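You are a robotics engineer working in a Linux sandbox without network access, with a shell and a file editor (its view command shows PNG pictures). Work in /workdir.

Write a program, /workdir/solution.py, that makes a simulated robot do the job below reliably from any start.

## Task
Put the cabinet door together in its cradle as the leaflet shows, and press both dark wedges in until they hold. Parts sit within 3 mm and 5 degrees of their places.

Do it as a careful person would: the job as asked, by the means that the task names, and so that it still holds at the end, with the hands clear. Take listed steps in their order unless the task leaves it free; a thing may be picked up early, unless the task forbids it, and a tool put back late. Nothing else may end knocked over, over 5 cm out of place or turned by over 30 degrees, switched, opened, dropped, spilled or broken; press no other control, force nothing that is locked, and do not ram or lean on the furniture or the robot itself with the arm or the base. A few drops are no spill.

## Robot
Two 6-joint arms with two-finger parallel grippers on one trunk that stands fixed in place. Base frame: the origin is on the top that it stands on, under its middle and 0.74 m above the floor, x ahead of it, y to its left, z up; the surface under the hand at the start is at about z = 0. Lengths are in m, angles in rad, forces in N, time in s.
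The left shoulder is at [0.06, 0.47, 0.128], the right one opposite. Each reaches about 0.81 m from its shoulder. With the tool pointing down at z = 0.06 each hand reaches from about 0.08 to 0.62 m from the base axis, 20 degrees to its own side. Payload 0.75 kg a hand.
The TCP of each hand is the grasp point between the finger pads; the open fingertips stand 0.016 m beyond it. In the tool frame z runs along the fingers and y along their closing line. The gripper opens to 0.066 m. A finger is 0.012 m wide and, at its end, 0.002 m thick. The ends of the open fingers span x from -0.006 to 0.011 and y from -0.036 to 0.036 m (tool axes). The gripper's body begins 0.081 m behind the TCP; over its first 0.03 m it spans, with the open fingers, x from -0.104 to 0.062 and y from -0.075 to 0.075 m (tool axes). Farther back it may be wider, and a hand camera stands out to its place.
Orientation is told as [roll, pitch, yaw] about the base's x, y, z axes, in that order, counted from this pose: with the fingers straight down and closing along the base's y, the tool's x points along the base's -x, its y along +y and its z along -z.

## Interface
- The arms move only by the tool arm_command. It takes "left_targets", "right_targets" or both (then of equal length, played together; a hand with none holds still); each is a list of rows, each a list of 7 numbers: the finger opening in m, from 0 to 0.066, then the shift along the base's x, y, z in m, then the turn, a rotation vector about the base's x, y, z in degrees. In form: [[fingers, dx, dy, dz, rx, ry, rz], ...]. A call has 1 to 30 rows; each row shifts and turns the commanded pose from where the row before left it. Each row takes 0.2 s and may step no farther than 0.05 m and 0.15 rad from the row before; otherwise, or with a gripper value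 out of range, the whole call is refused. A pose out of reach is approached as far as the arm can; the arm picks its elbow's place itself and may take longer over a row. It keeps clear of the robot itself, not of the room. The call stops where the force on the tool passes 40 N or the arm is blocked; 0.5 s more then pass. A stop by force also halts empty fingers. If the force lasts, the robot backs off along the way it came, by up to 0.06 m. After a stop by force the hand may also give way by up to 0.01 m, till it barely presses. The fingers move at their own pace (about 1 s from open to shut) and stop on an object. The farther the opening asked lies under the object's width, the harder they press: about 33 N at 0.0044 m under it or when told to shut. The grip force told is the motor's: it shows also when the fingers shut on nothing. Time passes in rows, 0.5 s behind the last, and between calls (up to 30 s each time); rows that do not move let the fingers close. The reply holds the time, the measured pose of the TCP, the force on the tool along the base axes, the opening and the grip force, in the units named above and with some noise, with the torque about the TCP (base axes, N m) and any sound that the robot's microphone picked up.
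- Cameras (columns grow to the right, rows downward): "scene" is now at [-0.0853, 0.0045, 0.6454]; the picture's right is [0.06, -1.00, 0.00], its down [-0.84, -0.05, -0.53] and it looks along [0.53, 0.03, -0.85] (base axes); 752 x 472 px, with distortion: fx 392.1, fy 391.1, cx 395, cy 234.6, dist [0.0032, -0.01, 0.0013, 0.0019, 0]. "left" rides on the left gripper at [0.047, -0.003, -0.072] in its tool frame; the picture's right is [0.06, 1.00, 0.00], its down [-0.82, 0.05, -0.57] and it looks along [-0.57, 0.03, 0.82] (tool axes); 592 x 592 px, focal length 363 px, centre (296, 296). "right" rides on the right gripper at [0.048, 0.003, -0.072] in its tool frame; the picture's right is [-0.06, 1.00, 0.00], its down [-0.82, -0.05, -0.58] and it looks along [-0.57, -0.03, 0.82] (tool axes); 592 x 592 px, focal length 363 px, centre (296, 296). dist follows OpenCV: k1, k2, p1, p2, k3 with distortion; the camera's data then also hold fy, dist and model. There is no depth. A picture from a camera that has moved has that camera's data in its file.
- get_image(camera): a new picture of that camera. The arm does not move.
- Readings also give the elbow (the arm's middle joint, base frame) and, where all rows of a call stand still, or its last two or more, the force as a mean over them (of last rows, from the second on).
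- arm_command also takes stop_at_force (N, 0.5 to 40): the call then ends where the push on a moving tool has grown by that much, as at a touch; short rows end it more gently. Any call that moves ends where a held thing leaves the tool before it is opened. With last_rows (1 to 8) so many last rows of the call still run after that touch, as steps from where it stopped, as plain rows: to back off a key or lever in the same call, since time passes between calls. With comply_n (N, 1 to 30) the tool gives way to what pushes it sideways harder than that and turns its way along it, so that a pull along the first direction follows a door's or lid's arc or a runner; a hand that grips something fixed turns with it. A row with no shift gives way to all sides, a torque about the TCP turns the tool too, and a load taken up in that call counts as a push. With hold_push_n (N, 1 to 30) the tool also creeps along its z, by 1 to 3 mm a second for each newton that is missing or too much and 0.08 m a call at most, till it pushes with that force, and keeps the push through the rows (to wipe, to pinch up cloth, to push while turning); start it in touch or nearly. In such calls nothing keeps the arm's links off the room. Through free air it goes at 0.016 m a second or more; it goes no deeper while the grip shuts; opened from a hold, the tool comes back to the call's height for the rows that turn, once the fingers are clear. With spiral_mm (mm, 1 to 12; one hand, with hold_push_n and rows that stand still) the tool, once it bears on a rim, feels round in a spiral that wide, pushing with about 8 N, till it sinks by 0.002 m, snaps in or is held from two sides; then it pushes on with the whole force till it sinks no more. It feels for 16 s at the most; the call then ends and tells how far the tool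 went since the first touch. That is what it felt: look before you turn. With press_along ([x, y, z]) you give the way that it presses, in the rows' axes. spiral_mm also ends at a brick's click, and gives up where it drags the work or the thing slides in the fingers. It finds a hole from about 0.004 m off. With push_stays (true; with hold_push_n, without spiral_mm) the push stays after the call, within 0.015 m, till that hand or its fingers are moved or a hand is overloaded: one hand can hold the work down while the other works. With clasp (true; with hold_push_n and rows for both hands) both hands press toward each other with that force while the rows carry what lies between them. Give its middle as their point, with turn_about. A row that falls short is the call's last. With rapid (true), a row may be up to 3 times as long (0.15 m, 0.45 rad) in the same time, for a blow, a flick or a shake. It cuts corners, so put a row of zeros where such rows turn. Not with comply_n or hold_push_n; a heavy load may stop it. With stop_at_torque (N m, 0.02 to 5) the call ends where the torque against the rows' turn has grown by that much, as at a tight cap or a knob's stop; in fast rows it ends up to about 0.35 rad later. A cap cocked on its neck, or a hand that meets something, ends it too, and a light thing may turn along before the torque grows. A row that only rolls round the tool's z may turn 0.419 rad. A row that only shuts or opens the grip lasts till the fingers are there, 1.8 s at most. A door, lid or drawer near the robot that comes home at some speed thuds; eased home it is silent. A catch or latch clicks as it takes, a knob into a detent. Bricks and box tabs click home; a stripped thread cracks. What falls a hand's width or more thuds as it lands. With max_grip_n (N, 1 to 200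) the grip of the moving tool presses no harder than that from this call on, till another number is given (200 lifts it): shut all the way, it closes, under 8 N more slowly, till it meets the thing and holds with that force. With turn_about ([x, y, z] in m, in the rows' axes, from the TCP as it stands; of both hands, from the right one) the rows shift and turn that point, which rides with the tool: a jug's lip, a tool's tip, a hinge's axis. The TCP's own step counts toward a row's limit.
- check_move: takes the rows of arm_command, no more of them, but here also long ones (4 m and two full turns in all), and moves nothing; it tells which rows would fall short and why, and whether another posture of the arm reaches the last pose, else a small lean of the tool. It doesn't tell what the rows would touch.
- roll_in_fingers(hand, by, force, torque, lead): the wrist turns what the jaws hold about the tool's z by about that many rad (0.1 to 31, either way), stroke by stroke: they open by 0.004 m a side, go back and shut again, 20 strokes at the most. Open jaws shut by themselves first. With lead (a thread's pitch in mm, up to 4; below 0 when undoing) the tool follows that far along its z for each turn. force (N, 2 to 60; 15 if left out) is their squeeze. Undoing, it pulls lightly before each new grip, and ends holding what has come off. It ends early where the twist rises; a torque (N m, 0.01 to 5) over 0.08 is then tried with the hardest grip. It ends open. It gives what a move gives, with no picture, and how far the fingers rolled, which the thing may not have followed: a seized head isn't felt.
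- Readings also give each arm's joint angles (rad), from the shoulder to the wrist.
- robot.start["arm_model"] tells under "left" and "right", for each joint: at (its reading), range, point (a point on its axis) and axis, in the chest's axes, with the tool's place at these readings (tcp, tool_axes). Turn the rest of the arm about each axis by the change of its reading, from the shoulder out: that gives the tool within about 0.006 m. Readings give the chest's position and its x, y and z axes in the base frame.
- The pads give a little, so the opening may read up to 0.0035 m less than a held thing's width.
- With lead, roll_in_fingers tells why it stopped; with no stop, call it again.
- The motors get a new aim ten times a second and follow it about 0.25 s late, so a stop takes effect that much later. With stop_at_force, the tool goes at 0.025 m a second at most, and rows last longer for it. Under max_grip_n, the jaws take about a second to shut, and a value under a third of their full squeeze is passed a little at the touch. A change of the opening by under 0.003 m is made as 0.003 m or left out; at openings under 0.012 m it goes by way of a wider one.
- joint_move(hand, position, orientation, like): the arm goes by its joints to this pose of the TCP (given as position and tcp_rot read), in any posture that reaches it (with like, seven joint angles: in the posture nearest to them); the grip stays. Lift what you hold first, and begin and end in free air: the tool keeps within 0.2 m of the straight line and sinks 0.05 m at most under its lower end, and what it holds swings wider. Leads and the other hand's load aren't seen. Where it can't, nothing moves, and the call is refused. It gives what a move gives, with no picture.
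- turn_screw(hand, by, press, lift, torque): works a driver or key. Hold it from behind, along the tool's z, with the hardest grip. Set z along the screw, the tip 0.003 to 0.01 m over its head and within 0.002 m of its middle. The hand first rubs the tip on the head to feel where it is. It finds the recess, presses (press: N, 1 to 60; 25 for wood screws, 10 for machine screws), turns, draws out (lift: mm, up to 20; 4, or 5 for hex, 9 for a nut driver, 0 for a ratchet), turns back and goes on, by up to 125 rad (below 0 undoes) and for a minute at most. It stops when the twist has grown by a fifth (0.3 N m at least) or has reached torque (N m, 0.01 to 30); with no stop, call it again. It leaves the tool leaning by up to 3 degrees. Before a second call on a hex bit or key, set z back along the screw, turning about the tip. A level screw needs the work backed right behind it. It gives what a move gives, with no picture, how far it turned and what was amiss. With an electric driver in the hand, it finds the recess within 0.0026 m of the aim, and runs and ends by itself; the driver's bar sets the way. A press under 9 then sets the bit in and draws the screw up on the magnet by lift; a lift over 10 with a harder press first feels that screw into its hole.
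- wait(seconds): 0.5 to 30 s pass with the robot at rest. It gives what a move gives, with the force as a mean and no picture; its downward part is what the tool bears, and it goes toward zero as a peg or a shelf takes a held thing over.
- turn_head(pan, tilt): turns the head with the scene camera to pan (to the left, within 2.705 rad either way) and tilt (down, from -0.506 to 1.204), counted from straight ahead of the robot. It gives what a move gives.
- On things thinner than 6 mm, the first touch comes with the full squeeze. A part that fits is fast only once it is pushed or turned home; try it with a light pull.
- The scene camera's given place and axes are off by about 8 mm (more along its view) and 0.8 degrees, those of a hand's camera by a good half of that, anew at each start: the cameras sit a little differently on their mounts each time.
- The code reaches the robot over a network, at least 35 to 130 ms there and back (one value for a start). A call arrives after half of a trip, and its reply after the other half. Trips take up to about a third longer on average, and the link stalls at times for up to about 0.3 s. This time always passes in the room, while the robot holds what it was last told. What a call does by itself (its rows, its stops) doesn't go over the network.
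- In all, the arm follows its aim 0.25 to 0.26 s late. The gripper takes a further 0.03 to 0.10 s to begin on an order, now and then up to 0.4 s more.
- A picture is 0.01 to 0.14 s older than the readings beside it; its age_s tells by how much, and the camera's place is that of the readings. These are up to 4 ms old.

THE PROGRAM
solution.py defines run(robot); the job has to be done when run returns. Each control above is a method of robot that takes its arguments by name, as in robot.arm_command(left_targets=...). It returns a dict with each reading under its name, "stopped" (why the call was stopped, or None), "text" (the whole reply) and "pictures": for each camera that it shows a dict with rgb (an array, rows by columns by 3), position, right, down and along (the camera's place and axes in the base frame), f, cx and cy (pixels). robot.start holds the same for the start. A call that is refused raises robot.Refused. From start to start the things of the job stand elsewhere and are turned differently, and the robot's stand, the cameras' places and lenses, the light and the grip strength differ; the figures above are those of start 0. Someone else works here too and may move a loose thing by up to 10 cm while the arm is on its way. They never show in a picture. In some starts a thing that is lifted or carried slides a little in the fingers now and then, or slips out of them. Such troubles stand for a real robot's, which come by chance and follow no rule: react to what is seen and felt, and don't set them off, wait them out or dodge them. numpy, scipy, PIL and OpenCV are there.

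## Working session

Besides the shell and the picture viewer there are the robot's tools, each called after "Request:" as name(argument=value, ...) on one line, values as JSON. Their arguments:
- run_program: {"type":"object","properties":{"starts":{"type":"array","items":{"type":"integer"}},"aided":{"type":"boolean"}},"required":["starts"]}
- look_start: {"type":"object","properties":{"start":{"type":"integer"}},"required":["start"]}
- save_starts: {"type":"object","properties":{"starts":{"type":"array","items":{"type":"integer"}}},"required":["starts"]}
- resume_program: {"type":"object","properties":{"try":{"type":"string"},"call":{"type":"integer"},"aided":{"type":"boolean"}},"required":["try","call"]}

Start 0 reads:
clock: 0.0
left_position: [0.2774, 0.0814, 0.2751]
left_tcp_rot: [0.019, 0.01, -0.005]
left_contact_force: [-0.3, -0.5, -0.2]
left_torque: [-0.03, 0.0, 0.02]
left_width: 0.066
left_grip_force: 0.2
left_joint angles: [1.059, 0.367, 0.0, 0.908, 0.0, 1.89, 1.054]
left_elbow: [0.1401, 0.3282, 0.387]
right_position: [0.3979, -0.2968, 0.236]
right_tcp_rot: [-0.011, 0.019, -0.004]
right_contact_force: [0.0, -0.4, 0.5]
right_torque: [0.01, 0.02, -0.03]
right_width: 0.066
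right_grip_force: 0.1
right_joint angles: [0.475, 0.084, 0.0, 1.442, 0.0, 1.639, 0.476]
right_elbow: [0.1349, -0.432, 0.422]
chest position: [0.0, -0.0002, 0.128]
chest axes: [[1.0, 0.0, 0.0], [0.0, 1.0, 0.0], [0.0, 0.0, 1.0]]
head pan, tilt: [0.061, 1.007]
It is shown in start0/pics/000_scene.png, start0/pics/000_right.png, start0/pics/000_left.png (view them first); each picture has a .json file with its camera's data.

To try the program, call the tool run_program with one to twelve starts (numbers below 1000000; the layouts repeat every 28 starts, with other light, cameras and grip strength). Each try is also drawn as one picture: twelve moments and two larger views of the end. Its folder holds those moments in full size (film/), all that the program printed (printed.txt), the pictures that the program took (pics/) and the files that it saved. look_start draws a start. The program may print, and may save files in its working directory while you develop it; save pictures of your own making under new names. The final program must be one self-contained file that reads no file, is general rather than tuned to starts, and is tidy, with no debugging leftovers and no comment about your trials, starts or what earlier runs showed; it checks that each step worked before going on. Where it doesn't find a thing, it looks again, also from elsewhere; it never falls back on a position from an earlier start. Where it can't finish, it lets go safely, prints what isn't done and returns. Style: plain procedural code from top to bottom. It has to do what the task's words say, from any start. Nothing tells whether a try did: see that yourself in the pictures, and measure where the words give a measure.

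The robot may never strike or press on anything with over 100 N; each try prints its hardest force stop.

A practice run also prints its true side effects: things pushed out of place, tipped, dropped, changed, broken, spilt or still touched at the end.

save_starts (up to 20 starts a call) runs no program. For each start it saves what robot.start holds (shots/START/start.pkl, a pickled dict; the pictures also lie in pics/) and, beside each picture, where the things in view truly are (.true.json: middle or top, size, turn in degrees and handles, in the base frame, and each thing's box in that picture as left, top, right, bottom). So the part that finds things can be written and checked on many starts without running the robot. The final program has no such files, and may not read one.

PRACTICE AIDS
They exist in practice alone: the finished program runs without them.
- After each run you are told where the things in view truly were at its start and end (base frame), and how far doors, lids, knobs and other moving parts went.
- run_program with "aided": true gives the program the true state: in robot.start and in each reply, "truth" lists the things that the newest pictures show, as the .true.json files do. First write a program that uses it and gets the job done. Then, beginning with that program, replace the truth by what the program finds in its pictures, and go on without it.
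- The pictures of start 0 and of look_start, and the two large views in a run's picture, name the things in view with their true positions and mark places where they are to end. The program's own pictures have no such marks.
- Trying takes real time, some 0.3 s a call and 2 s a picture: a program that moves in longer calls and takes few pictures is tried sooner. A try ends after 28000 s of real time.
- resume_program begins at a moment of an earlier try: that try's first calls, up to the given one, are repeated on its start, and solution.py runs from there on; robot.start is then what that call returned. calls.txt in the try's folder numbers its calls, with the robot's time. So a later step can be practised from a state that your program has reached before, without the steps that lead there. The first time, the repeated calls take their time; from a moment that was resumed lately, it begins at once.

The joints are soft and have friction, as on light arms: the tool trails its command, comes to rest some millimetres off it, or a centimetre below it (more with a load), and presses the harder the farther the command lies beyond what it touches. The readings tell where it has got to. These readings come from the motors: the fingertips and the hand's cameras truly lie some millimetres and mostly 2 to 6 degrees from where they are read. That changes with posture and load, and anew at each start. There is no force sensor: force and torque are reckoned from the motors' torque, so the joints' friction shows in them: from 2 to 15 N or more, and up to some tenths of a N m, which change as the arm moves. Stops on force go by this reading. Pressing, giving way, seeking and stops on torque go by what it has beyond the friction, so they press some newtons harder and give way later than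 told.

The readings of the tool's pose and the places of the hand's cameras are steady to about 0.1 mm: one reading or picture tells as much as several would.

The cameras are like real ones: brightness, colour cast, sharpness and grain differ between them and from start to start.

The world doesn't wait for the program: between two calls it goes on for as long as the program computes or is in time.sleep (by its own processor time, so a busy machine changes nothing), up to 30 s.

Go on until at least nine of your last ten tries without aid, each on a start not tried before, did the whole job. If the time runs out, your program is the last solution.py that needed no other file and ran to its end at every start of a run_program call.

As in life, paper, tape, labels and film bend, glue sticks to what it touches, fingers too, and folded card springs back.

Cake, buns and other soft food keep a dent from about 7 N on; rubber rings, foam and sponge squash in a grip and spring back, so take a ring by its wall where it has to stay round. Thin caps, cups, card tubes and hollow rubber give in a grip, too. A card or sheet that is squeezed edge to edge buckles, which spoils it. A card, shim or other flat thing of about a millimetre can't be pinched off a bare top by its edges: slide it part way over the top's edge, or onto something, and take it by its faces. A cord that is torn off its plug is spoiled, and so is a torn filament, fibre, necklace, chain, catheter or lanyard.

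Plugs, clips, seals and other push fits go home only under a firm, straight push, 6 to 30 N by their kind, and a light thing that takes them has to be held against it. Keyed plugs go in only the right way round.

```bash
cd /workdir; ls -laR . | head -50; cat start0/pics/*.json; nproc; free -g; python3 -V
```

```text
.:
total 16
drwxr-xr-x  4 agent agent 4096 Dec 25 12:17 .
drwxr-xr-x 22 root  root  4096 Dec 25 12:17 ..
drwxr-xr-x  2 agent agent 4096 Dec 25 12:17 pics
drwxr-xr-x  3 agent agent 4096 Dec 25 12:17 start0

./pics:
total 8
drwxr-xr-x 2 agent agent 4096 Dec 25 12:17 .
drwxr-xr-x 4 agent agent 4096 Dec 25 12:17 ..

./start0:
total 12
drwxr-xr-x 3 agent agent 4096 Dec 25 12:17 .
drwxr-xr-x 4 agent agent 4096 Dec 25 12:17 ..
drwxr-xr-x 2 agent agent 4096 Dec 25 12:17 pics

./start0/pics:
total 1380
drwxr-xr-x 2 agent agent   4096 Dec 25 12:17 .
drwxr-xr-x 3 agent agent   4096 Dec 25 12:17 ..
-rw-r--r-- 1 agent agent    195 Jan  1  1970 000_left.json
-rw-r--r-- 1 agent agent 441664 Jan  1  1970 000_left.png
-rw-r--r-- 1 agent agent    198 Jan  1  1970 000_right.json
-rw-r--r-- 1 agent agent 408087 Jan  1  1970 000_right.png
-rw-r--r-- 1 agent agent    274 Jan  1  1970 000_scene.json
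-rw-r--r-- 1 agent agent 538199 Jan  1  1970 000_scene.png
{"position": [0.2306, 0.0786, 0.3467], "right": [-0.0538, 0.9984, 0.0201], "down": [0.823, 0.033, 0.5671], "along": [0.5654, 0.047, -0.8235], "f": 363.4, "cx": 296.0, "cy": 296.0, "age_s": 0.022}{"position": [0.3518, -0.2931, 0.3084], "right": [0.0619, 0.998, -0.0108], "down": [0.8273, -0.0452, 0.56], "along": [0.5585, -0.0437, -0.8284], "f": 363.4, "cx": 296.0, "cy": 296.0, "age_s": 0.048}{"position": [-0.0853, 0.0045, 0.6454], "right": [0.0606, -0.9982, 0.0], "down": [-0.844, -0.0513, -0.5339], "along": [0.5329, 0.0324, -0.8455], "f": 392.1, "cx": 395.0, "cy": 234.6, "fy": 391.1, "dist": [0.0032, -0.01, 0.0013, 0.0019, 0], "model": "radial", "age_s": 0.048}2
               total        used        free      shared  buff/cache   available
Mem:               3           0           3           0           0           3
Swap:              0           0           0
Python 3.13.15
```

View /workdir/start0/pics/000_scene.png

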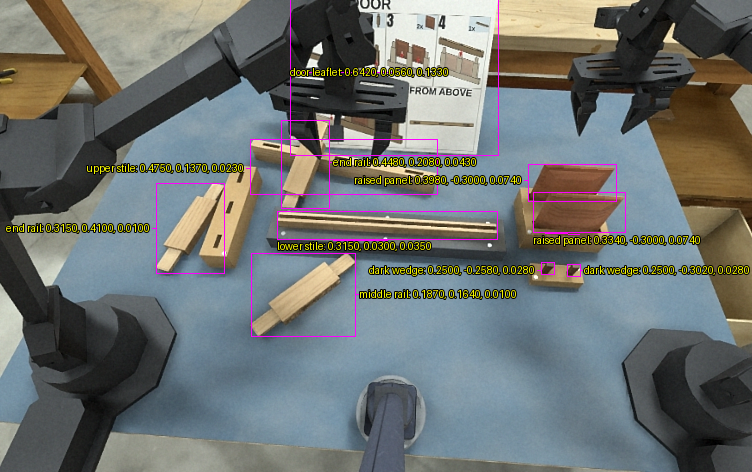

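View /workdir/start0/pics/000_right.png

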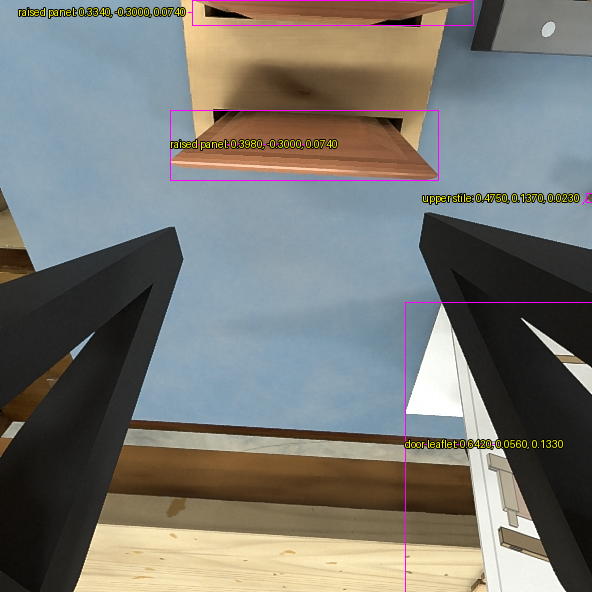

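View /workdir/start0/pics/000_left.png

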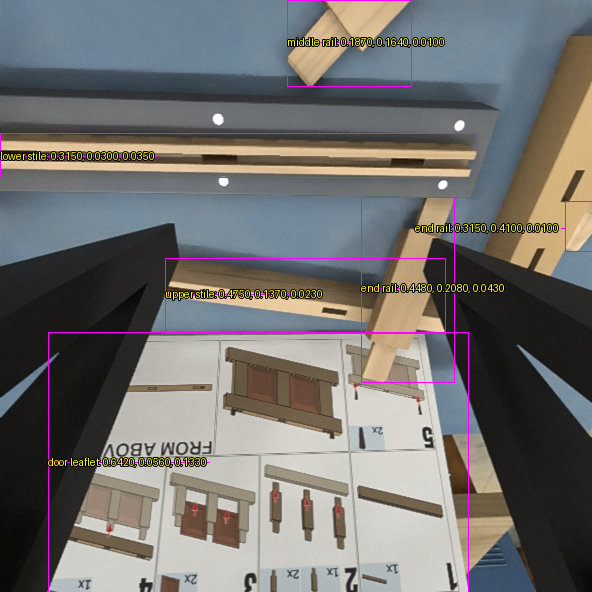

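Request:
save_starts(starts=[0,1,2,3,4,5,6,7,8,9,10,11,12,13,14,15,16,17,18,19])

```text
shots/0: start.pkl, pics/000_scene.true.json, pics/000_right.true.json, pics/000_left.true.json
shots/1: start.pkl, pics/000_scene.true.json, pics/000_right.true.json, pics/000_left.true.json
shots/2: start.pkl, pics/000_scene.true.json, pics/000_right.true.json, pics/000_left.true.json
shots/3: start.pkl, pics/000_scene.true.json, pics/000_right.true.json, pics/000_left.true.json
shots/4: start.pkl, pics/000_scene.true.json, pics/000_right.true.json, pics/000_left.true.json
shots/5: start.pkl, pics/000_scene.true.json, pics/000_right.true.json, pics/000_left.true.json
shots/6: start.pkl, pics/000_scene.true.json, pics/000_right.true.json, pics/000_left.true.json
shots/7: start.pkl, pics/000_scene.true.json, pics/000_right.true.json, pics/000_left.true.json
shots/8: start.pkl, pics/000_scene.true.json, pics/000_right.true.json, pics/000_left.true.json
shots/9: start.pkl, pics/000_scene.true.json, pics/000_right.true.json, pics/000_left.true.json
shots/10: start.pkl, pics/000_scene.true.json, pics/000_right.true.json, pics/000_left.true.json
shots/11: start.pkl, pics/000_scene.true.json, pics/000_right.true.json, pics/000_left.true.json
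shots/12: start.pkl, pics/000_scene.true.json, pics/000_right.true.json, pics/000_left.true.json
shots/13: start.pkl, pics/000_scene.true.json, pics/000_right.true.json, pics/000_left.true.json
shots/14: start.pkl, pics/000_scene.true.json, pics/000_right.true.json, pics/000_left.true.json
shots/15: start.pkl, pics/000_scene.true.json, pics/000_right.true.json, pics/000_left.true.json
shots/16: start.pkl, pics/000_scene.true.json, pics/000_right.true.json, pics/000_left.true.json
shots/17: start.pkl, pics/000_scene.true.json, pics/000_right.true.json, pics/000_left.true.json
shots/18: start.pkl, pics/000_scene.true.json, pics/000_right.true.json, pics/000_left.true.json
shots/19: start.pkl, pics/000_scene.true.json, pics/000_right.true.json, pics/000_left.true.json
```

Request:
look_start(start=1)

```text
clock: 0.0
left_position: [0.3382, 0.1, 0.2349]
left_tcp_rot: [0.018, 0.014, -0.005]
left_contact_force: [-0.2, -0.1, -0.2]
left_torque: [0.0, 0.02, 0.01]
left_width: 0.066
left_grip_force: 0.2
left_joint angles: [0.925, 0.401, 0.0, 0.988, 0.002, 1.773, 0.92]
left_elbow: [0.1639, 0.3322, 0.381]
right_position: [0.3177, -0.1519, 0.2357]
right_tcp_rot: [-0.016, 0.014, 0.007]
right_contact_force: [-0.4, 0.1, 0.0]
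right_torque: [-0.01, -0.02, -0.04]
right_width: 0.066
right_grip_force: 0.0
right_joint angles: [0.888, 0.188, 0.0, 1.302, 0.002, 1.672, 0.881]
right_elbow: [0.1318, -0.3812, 0.412]
chest position: [-0.0, -0.0, 0.1281]
chest axes: [[1.0, 0.0, 0.0], [0.0, 1.0, 0.0], [0.0, 0.0, 1.0]]
head pan, tilt: [0.035, 1.051]
pictures: runs/002_start1/pics/000_scene.png, runs/002_start1/pics/000_right.png, runs/002_start1/pics/000_left.png
```

```bash
cd /workdir; ls shots/0 shots/0/pics; cat shots/0/pics/000_scene.true.json; echo; cat shots/0/pics/000_left.true.json; python3 -c "
import pickle
d=pickle.load(open('shots/0/start.pkl','rb'))
for k,v in d.items():
    if k=='pictures':
        for c,p in v.items(): print(c,{a:(b if a!='rgb' else b.shape) for a,b in p.items()})
    else: print(k,repr(v))
"; pip list 2>/dev/null; which gcc g++ cc
```

```text
shots/0:
pics
start.pkl

shots/0/pics:
000_left.json
000_left.png
000_left.true.json
000_right.json
000_right.png
000_right.true.json
000_scene.json
000_scene.png
000_scene.true.json
{"time_s": 0.0, "things": [{"name": "upper stile", "centre": [0.475, 0.137, 0.023], "size": [0.4, 0.02, 0.045], "yaw": -100.0, "tilt": 0, "foot_top_z": [0.0, 0.045], "box": [250, 139, 437, 194]}, {"name": "end rail", "centre": [0.448, 0.208, 0.043], "size": [0.045, 0.02, 0.208], "yaw": 74.0, "tilt": 67, "foot_top_z": [-0.007, 0.094], "box": [281, 120, 329, 208]}, {"name": "middle rail", "centre": [0.187, 0.164, 0.01], "size": [0.045, 0.02, 0.208], "yaw": 46.0, "tilt": 90, "foot_top_z": [0.0, 0.02], "box": [251, 253, 355, 336]}, {"name": "end rail", "centre": [0.315, 0.41, 0.01], "size": [0.045, 0.02, 0.208], "yaw": 78.0, "tilt": 90, "foot_top_z": [0.0, 0.02], "box": [156, 183, 224, 273]}, {"name": "raised panel", "centre": [0.334, -0.3, 0.074], "size":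 [0.121, 0.016, 0.136], "yaw": -90.0, "tilt": 1, "foot_top_z": [0.006, 0.142], "box": [533, 192, 625, 232]}, {"name": "raised panel", "centre": [0.398, -0.3, 0.074], "size": [0.121, 0.016, 0.136], "yaw": -90.0, "tilt": 1, "foot_top_z": [0.006, 0.142], "box": [528, 164, 616, 201]}, {"name": "dark wedge", "centre": [0.25, -0.258, 0.028], "size": [0.012, 0.007, 0.048], "yaw": -90.0, "tilt": 0, "foot_top_z": [0.004, 0.052], "box": [541, 262, 554, 274]}, {"name": "dark wedge", "centre": [0.25, -0.302, 0.028], "size": [0.012, 0.007, 0.048], "yaw": -90.0, "tilt": 0, "foot_top_z": [0.004, 0.052], "box": [567, 264, 580, 276]}, {"name": "lower stile", "centre": [0.315, 0.03, 0.035], "size": [0.4, 0.02, 0.045], "yaw": -90.0, "tilt": 0, "foot_top_z": [0.012, 0.057], "box": [277, 211, 497, 239]}, {"name": "door leaflet", "centre": [0.642, 0.056, 0.133], "size": [0.42, 0.193, 0.265], "yaw": -90.0, "tilt": 0, "foot_top_z": [0.0, 0.265], "box": [290, -7, 498, 155]}]}
{"time_s": 0.0, "things": [{"name": "upper stile", "centre": [0.475, 0.137, 0.023], "size": [0.4, 0.02, 0.045], "yaw": -100.0, "tilt": 0, "foot_top_z": [0.0, 0.045], "box": [165, 258, 445, 333]}, {"name": "end rail", "centre": [0.448, 0.208, 0.043], "size": [0.045, 0.02, 0.208], "yaw": 74.0, "tilt": 67, "foot_top_z": [-0.007, 0.094], "box": [361, 197, 454, 382]}, {"name": "middle rail", "centre": [0.187, 0.164, 0.01], "size": [0.045, 0.02, 0.208], "yaw": 46.0, "tilt": 90, "foot_top_z": [0.0, 0.02], "box": [287, 0, 411, 86]}, {"name": "end rail", "centre": [0.315, 0.41, 0.01], "size": [0.045, 0.02, 0.208], "yaw": 78.0, "tilt": 90, "foot_top_z": [0.0, 0.02], "box": [565, 201, 592, 251]}, {"name": "raised panel", "centre": [0.334, -0.3, 0.074], "size": [0.121, 0.016, 0.136], "yaw": -90.0, "tilt": 1, "foot_top_z": [0.006, 0.142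]}, {"name": "raised panel", "centre": [0.398, -0.3, 0.074], "size": [0.121, 0.016, 0.136], "yaw": -90.0, "tilt": 1, "foot_top_z": [0.006, 0.142]}, {"name": "dark wedge", "centre": [0.25, -0.258, 0.028], "size": [0.012, 0.007, 0.048], "yaw": -90.0, "tilt": 0, "foot_top_z": [0.004, 0.052]}, {"name": "dark wedge", "centre": [0.25, -0.302, 0.028], "size": [0.012, 0.007, 0.048], "yaw": -90.0, "tilt": 0, "foot_top_z": [0.004, 0.052]}, {"name": "lower stile", "centre": [0.315, 0.03, 0.035], "size": [0.4, 0.02, 0.045], "yaw": -90.0, "tilt": 0, "foot_top_z": [0.012, 0.057], "box": [0, 133, 477, 177]}, {"name": "door leaflet", "centre": [0.642, 0.056, 0.133], "size": [0.42, 0.193, 0.265], "yaw": -90.0, "tilt": 0, "foot_top_z": [0.0, 0.265], "box": [48, 332, 468, 592]}]}stopped None
text 'clock: 0.0\nleft_position: [0.2774, 0.0814, 0.2751]\nleft_tcp_rot: [0.019, 0.01, -0.005]\nleft_contact_force: [-0.3, -0.5, -0.2]\nleft_torque: [-0.03, 0.0, 0.02]\nleft_width: 0.066\nleft_grip_force: 0.2\nleft_joint angles: [1.059, 0.367, 0.0, 0.908, 0.0, 1.89, 1.054]\nleft_elbow: [0.1401, 0.3282, 0.387]\nright_position: [0.3979, -0.2968, 0.236]\nright_tcp_rot: [-0.011, 0.019, -0.004]\nright_contact_force: [0.0, -0.4, 0.5]\nright_torque: [0.01, 0.02, -0.03]\nright_width: 0.066\nright_grip_force: 0.1\nright_joint angles: [0.475, 0.084, 0.0, 1.442, 0.0, 1.639, 0.476]\nright_elbow: [0.1349, -0.432, 0.422]\nchest position: [0.0, -0.0002, 0.128]\nchest axes: [[1.0, 0.0, 0.0], [0.0, 1.0, 0.0], [0.0, 0.0, 1.0]]\nhead pan, tilt: [0.061, 1.007]'
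clock 0.0
left_position [0.2774, 0.0814, 0.2751]
left_tcp_rot [0.019, 0.01, -0.005]
left_contact_force [-0.3, -0.5, -0.2]
left_torque [-0.03, 0.0, 0.02]
left_width 0.066
left_grip_force 0.2
left_joint angles [1.059, 0.367, 0.0, 0.908, 0.0, 1.89, 1.054]
left_elbow [0.1401, 0.3282, 0.387]
right_position [0.3979, -0.2968, 0.236]
right_tcp_rot [-0.011, 0.019, -0.004]
right_contact_force [0.0, -0.4, 0.5]
right_torque [0.01, 0.02, -0.03]
right_width 0.066
right_grip_force 0.1
right_joint angles [0.475, 0.084, 0.0, 1.442, 0.0, 1.639, 0.476]
right_elbow [0.1349, -0.432, 0.422]
chest position [0.0, -0.0002, 0.128]
chest axes [[1.0, 0.0, 0.0], [0.0, 1.0, 0.0], [0.0, 0.0, 1.0]]
head pan, tilt [0.061, 1.007]
scene {'position': array([-0.0853,  0.0045,  0.6454]), 'right': array([ 0.0606, -0.9982,  0.    ]), 'down': array([-0.844 , -0.0513, -0.5339]), 'along': array([ 0.5329,  0.0324, -0.8455]), 'f': 392.1, 'cx': 395.0, 'cy': 234.6, 'fy': 391.1, 'dist': array([ 0.0032, -0.01  ,  0.0013,  0.0019,  0.    ]), 'model': 'radial', 'age_s': 0.048, 'rgb': (472, 752, 3)}
right {'position': array([ 0.3518, -0.2931,  0.3084]), 'right': array([ 0.0619,  0.998 , -0.0108]), 'down': array([ 0.8273, -0.0452,  0.56  ]), 'along': array([ 0.5585, -0.0437, -0.8284]), 'f': 363.4, 'cx': 296.0, 'cy': 296.0, 'age_s': 0.048, 'rgb': (592, 592, 3)}
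left {'position': array([0.2306, 0.0786, 0.3467]), 'right': array([-0.0538,  0.9984,  0.0201]), 'down': array([0.823 , 0.033 , 0.5671]), 'along': array([ 0.5654,  0.047 , -0.8235]), 'f': 363.4, 'cx': 296.0, 'cy': 296.0, 'age_s': 0.022, 'rgb': (592, 592, 3)}
arm_model {'left': {'at': [1.06029, 0.366, 0.0, 0.90705, 0.00087, 1.89089, 1.05366], 'range': [[-3.05433, 3.05433], [-1.81514, 1.22173], [0.0, 0.0], [0.03491, 3.10669], [-3.05433, 3.05433], [-1.8326, 2.19911], [-3.05433, 3.05433]], 'point': [[0.06, 0.47, -0.048], [0.06, 0.47, 0.0], [0.06, 0.47, 0.0], [0.1396, 0.3278, 0.2589], [0.2331, 0.161, 0.3175], [0.2798, 0.0776, 0.3469], [0.2786, 0.0796, 0.2421]], 'axis': [[0.0, 0.0, -1.0], [0.8725, 0.4887, 0.0], [0.0, 0.0, 0.0], [0.8725, 0.4887, 0.0], [-0.4672, 0.8341, -0.2934], [0.8726, 0.4884, -0.0008], [0.0116, -0.0191, 0.9998]], 'slides': [False, False, False, False, False, False, False], 'tcp': [0.2775, 0.0814, 0.1472], 'tool_axes': [[-0.9999, 0.006, 0.0109], [0.0062, 0.9998, 0.019], [-0.0108, 0.019, -0.9998]]}, 'right': {'at': [0.47386, 0.08308, 0.0, 1.44217, -0.00035, 1.63834, 0.47595], 'range': [[-3.05433, 3.05433], [-1.81514, 1.22173], [0.0, 0.0], [0.03491, 3.10669], [-3.05433, 3.05433], [-1.8326, 2.19911], [-3.05433, 3.05433]], 'point': [[0.06, -0.47, -0.048], [0.06, -0.47, 0.0], [0.06, -0.47, 0.0], [0.1349, -0.4316, 0.2941], [0.3127, -0.3404, 0.3032], [0.4016, -0.2948, 0.3077], [0.3996, -0.2959, 0.203]], 'axis': [[0.0, 0.0, 1.0], [-0.4564, 0.8898, 0.0], [0.0, 0.0, 0.0], [-0.4564, 0.8898, 0.0], [0.8889, 0.4559, 0.0456], [-0.4563, 0.8898, -0.0003], [-0.0195, -0.0103, -0.9998]], 'slides': [False, False, False, False, False, False, False], 'tcp': [0.3978, -0.2969, 0.108], 'tool_axes': [[-0.9998, 0.0029, 0.0186], [0.0027, 0.9999, -0.0103], [-0.0187, -0.0103, -0.9998]]}}which: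 no gcc in (/usr/local/sbin:/usr/local/bin:/usr/sbin:/usr/bin:/sbin:/bin)
which: no g++ in (/usr/local/sbin:/usr/local/bin:/usr/sbin:/usr/bin:/sbin:/bin)
which: no cc in (/usr/local/sbin:/usr/local/bin:/usr/sbin:/usr/bin:/sbin:/bin)
```

View /workdir/runs/002_start1/pics/000_scene.png

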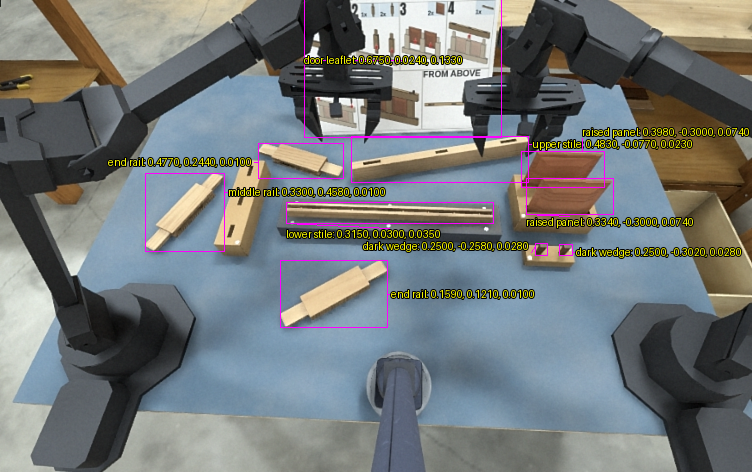

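Request:
save_starts(starts=[20,21,22,23,24,25,26,27,28,29,30,31,32,33,34,35,36,37,38,39])

```text
shots/20: start.pkl, pics/000_scene.true.json, pics/000_right.true.json, pics/000_left.true.json
shots/21: start.pkl, pics/000_scene.true.json, pics/000_right.true.json, pics/000_left.true.json
shots/22: start.pkl, pics/000_scene.true.json, pics/000_right.true.json, pics/000_left.true.json
shots/23: start.pkl, pics/000_scene.true.json, pics/000_right.true.json, pics/000_left.true.json
shots/24: start.pkl, pics/000_scene.true.json, pics/000_right.true.json, pics/000_left.true.json
shots/25: start.pkl, pics/000_scene.true.json, pics/000_right.true.json, pics/000_left.true.json
shots/26: start.pkl, pics/000_scene.true.json, pics/000_right.true.json, pics/000_left.true.json
shots/27: start.pkl, pics/000_scene.true.json, pics/000_right.true.json, pics/000_left.true.json
shots/28: start.pkl, pics/000_scene.true.json, pics/000_right.true.json, pics/000_left.true.json
shots/29: start.pkl, pics/000_scene.true.json, pics/000_right.true.json, pics/000_left.true.json
shots/30: start.pkl, pics/000_scene.true.json, pics/000_right.true.json, pics/000_left.true.json
shots/31: start.pkl, pics/000_scene.true.json, pics/000_right.true.json, pics/000_left.true.json
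shots/32: start.pkl, pics/000_scene.true.json, pics/000_right.true.json, pics/000_left.true.json
shots/33: start.pkl, pics/000_scene.true.json, pics/000_right.true.json, pics/000_left.true.json
shots/34: start.pkl, pics/000_scene.true.json, pics/000_right.true.json, pics/000_left.true.json
shots/35: start.pkl, pics/000_scene.true.json, pics/000_right.true.json, pics/000_left.true.json
shots/36: start.pkl, pics/000_scene.true.json, pics/000_right.true.json, pics/000_left.true.json
shots/37: start.pkl, pics/000_scene.true.json, pics/000_right.true.json, pics/000_left.true.json
shots/38: start.pkl, pics/000_scene.true.json, pics/000_right.true.json, pics/000_left.true.json
shots/39: start.pkl, pics/000_scene.true.json, pics/000_right.true.json, pics/000_left.true.json
```

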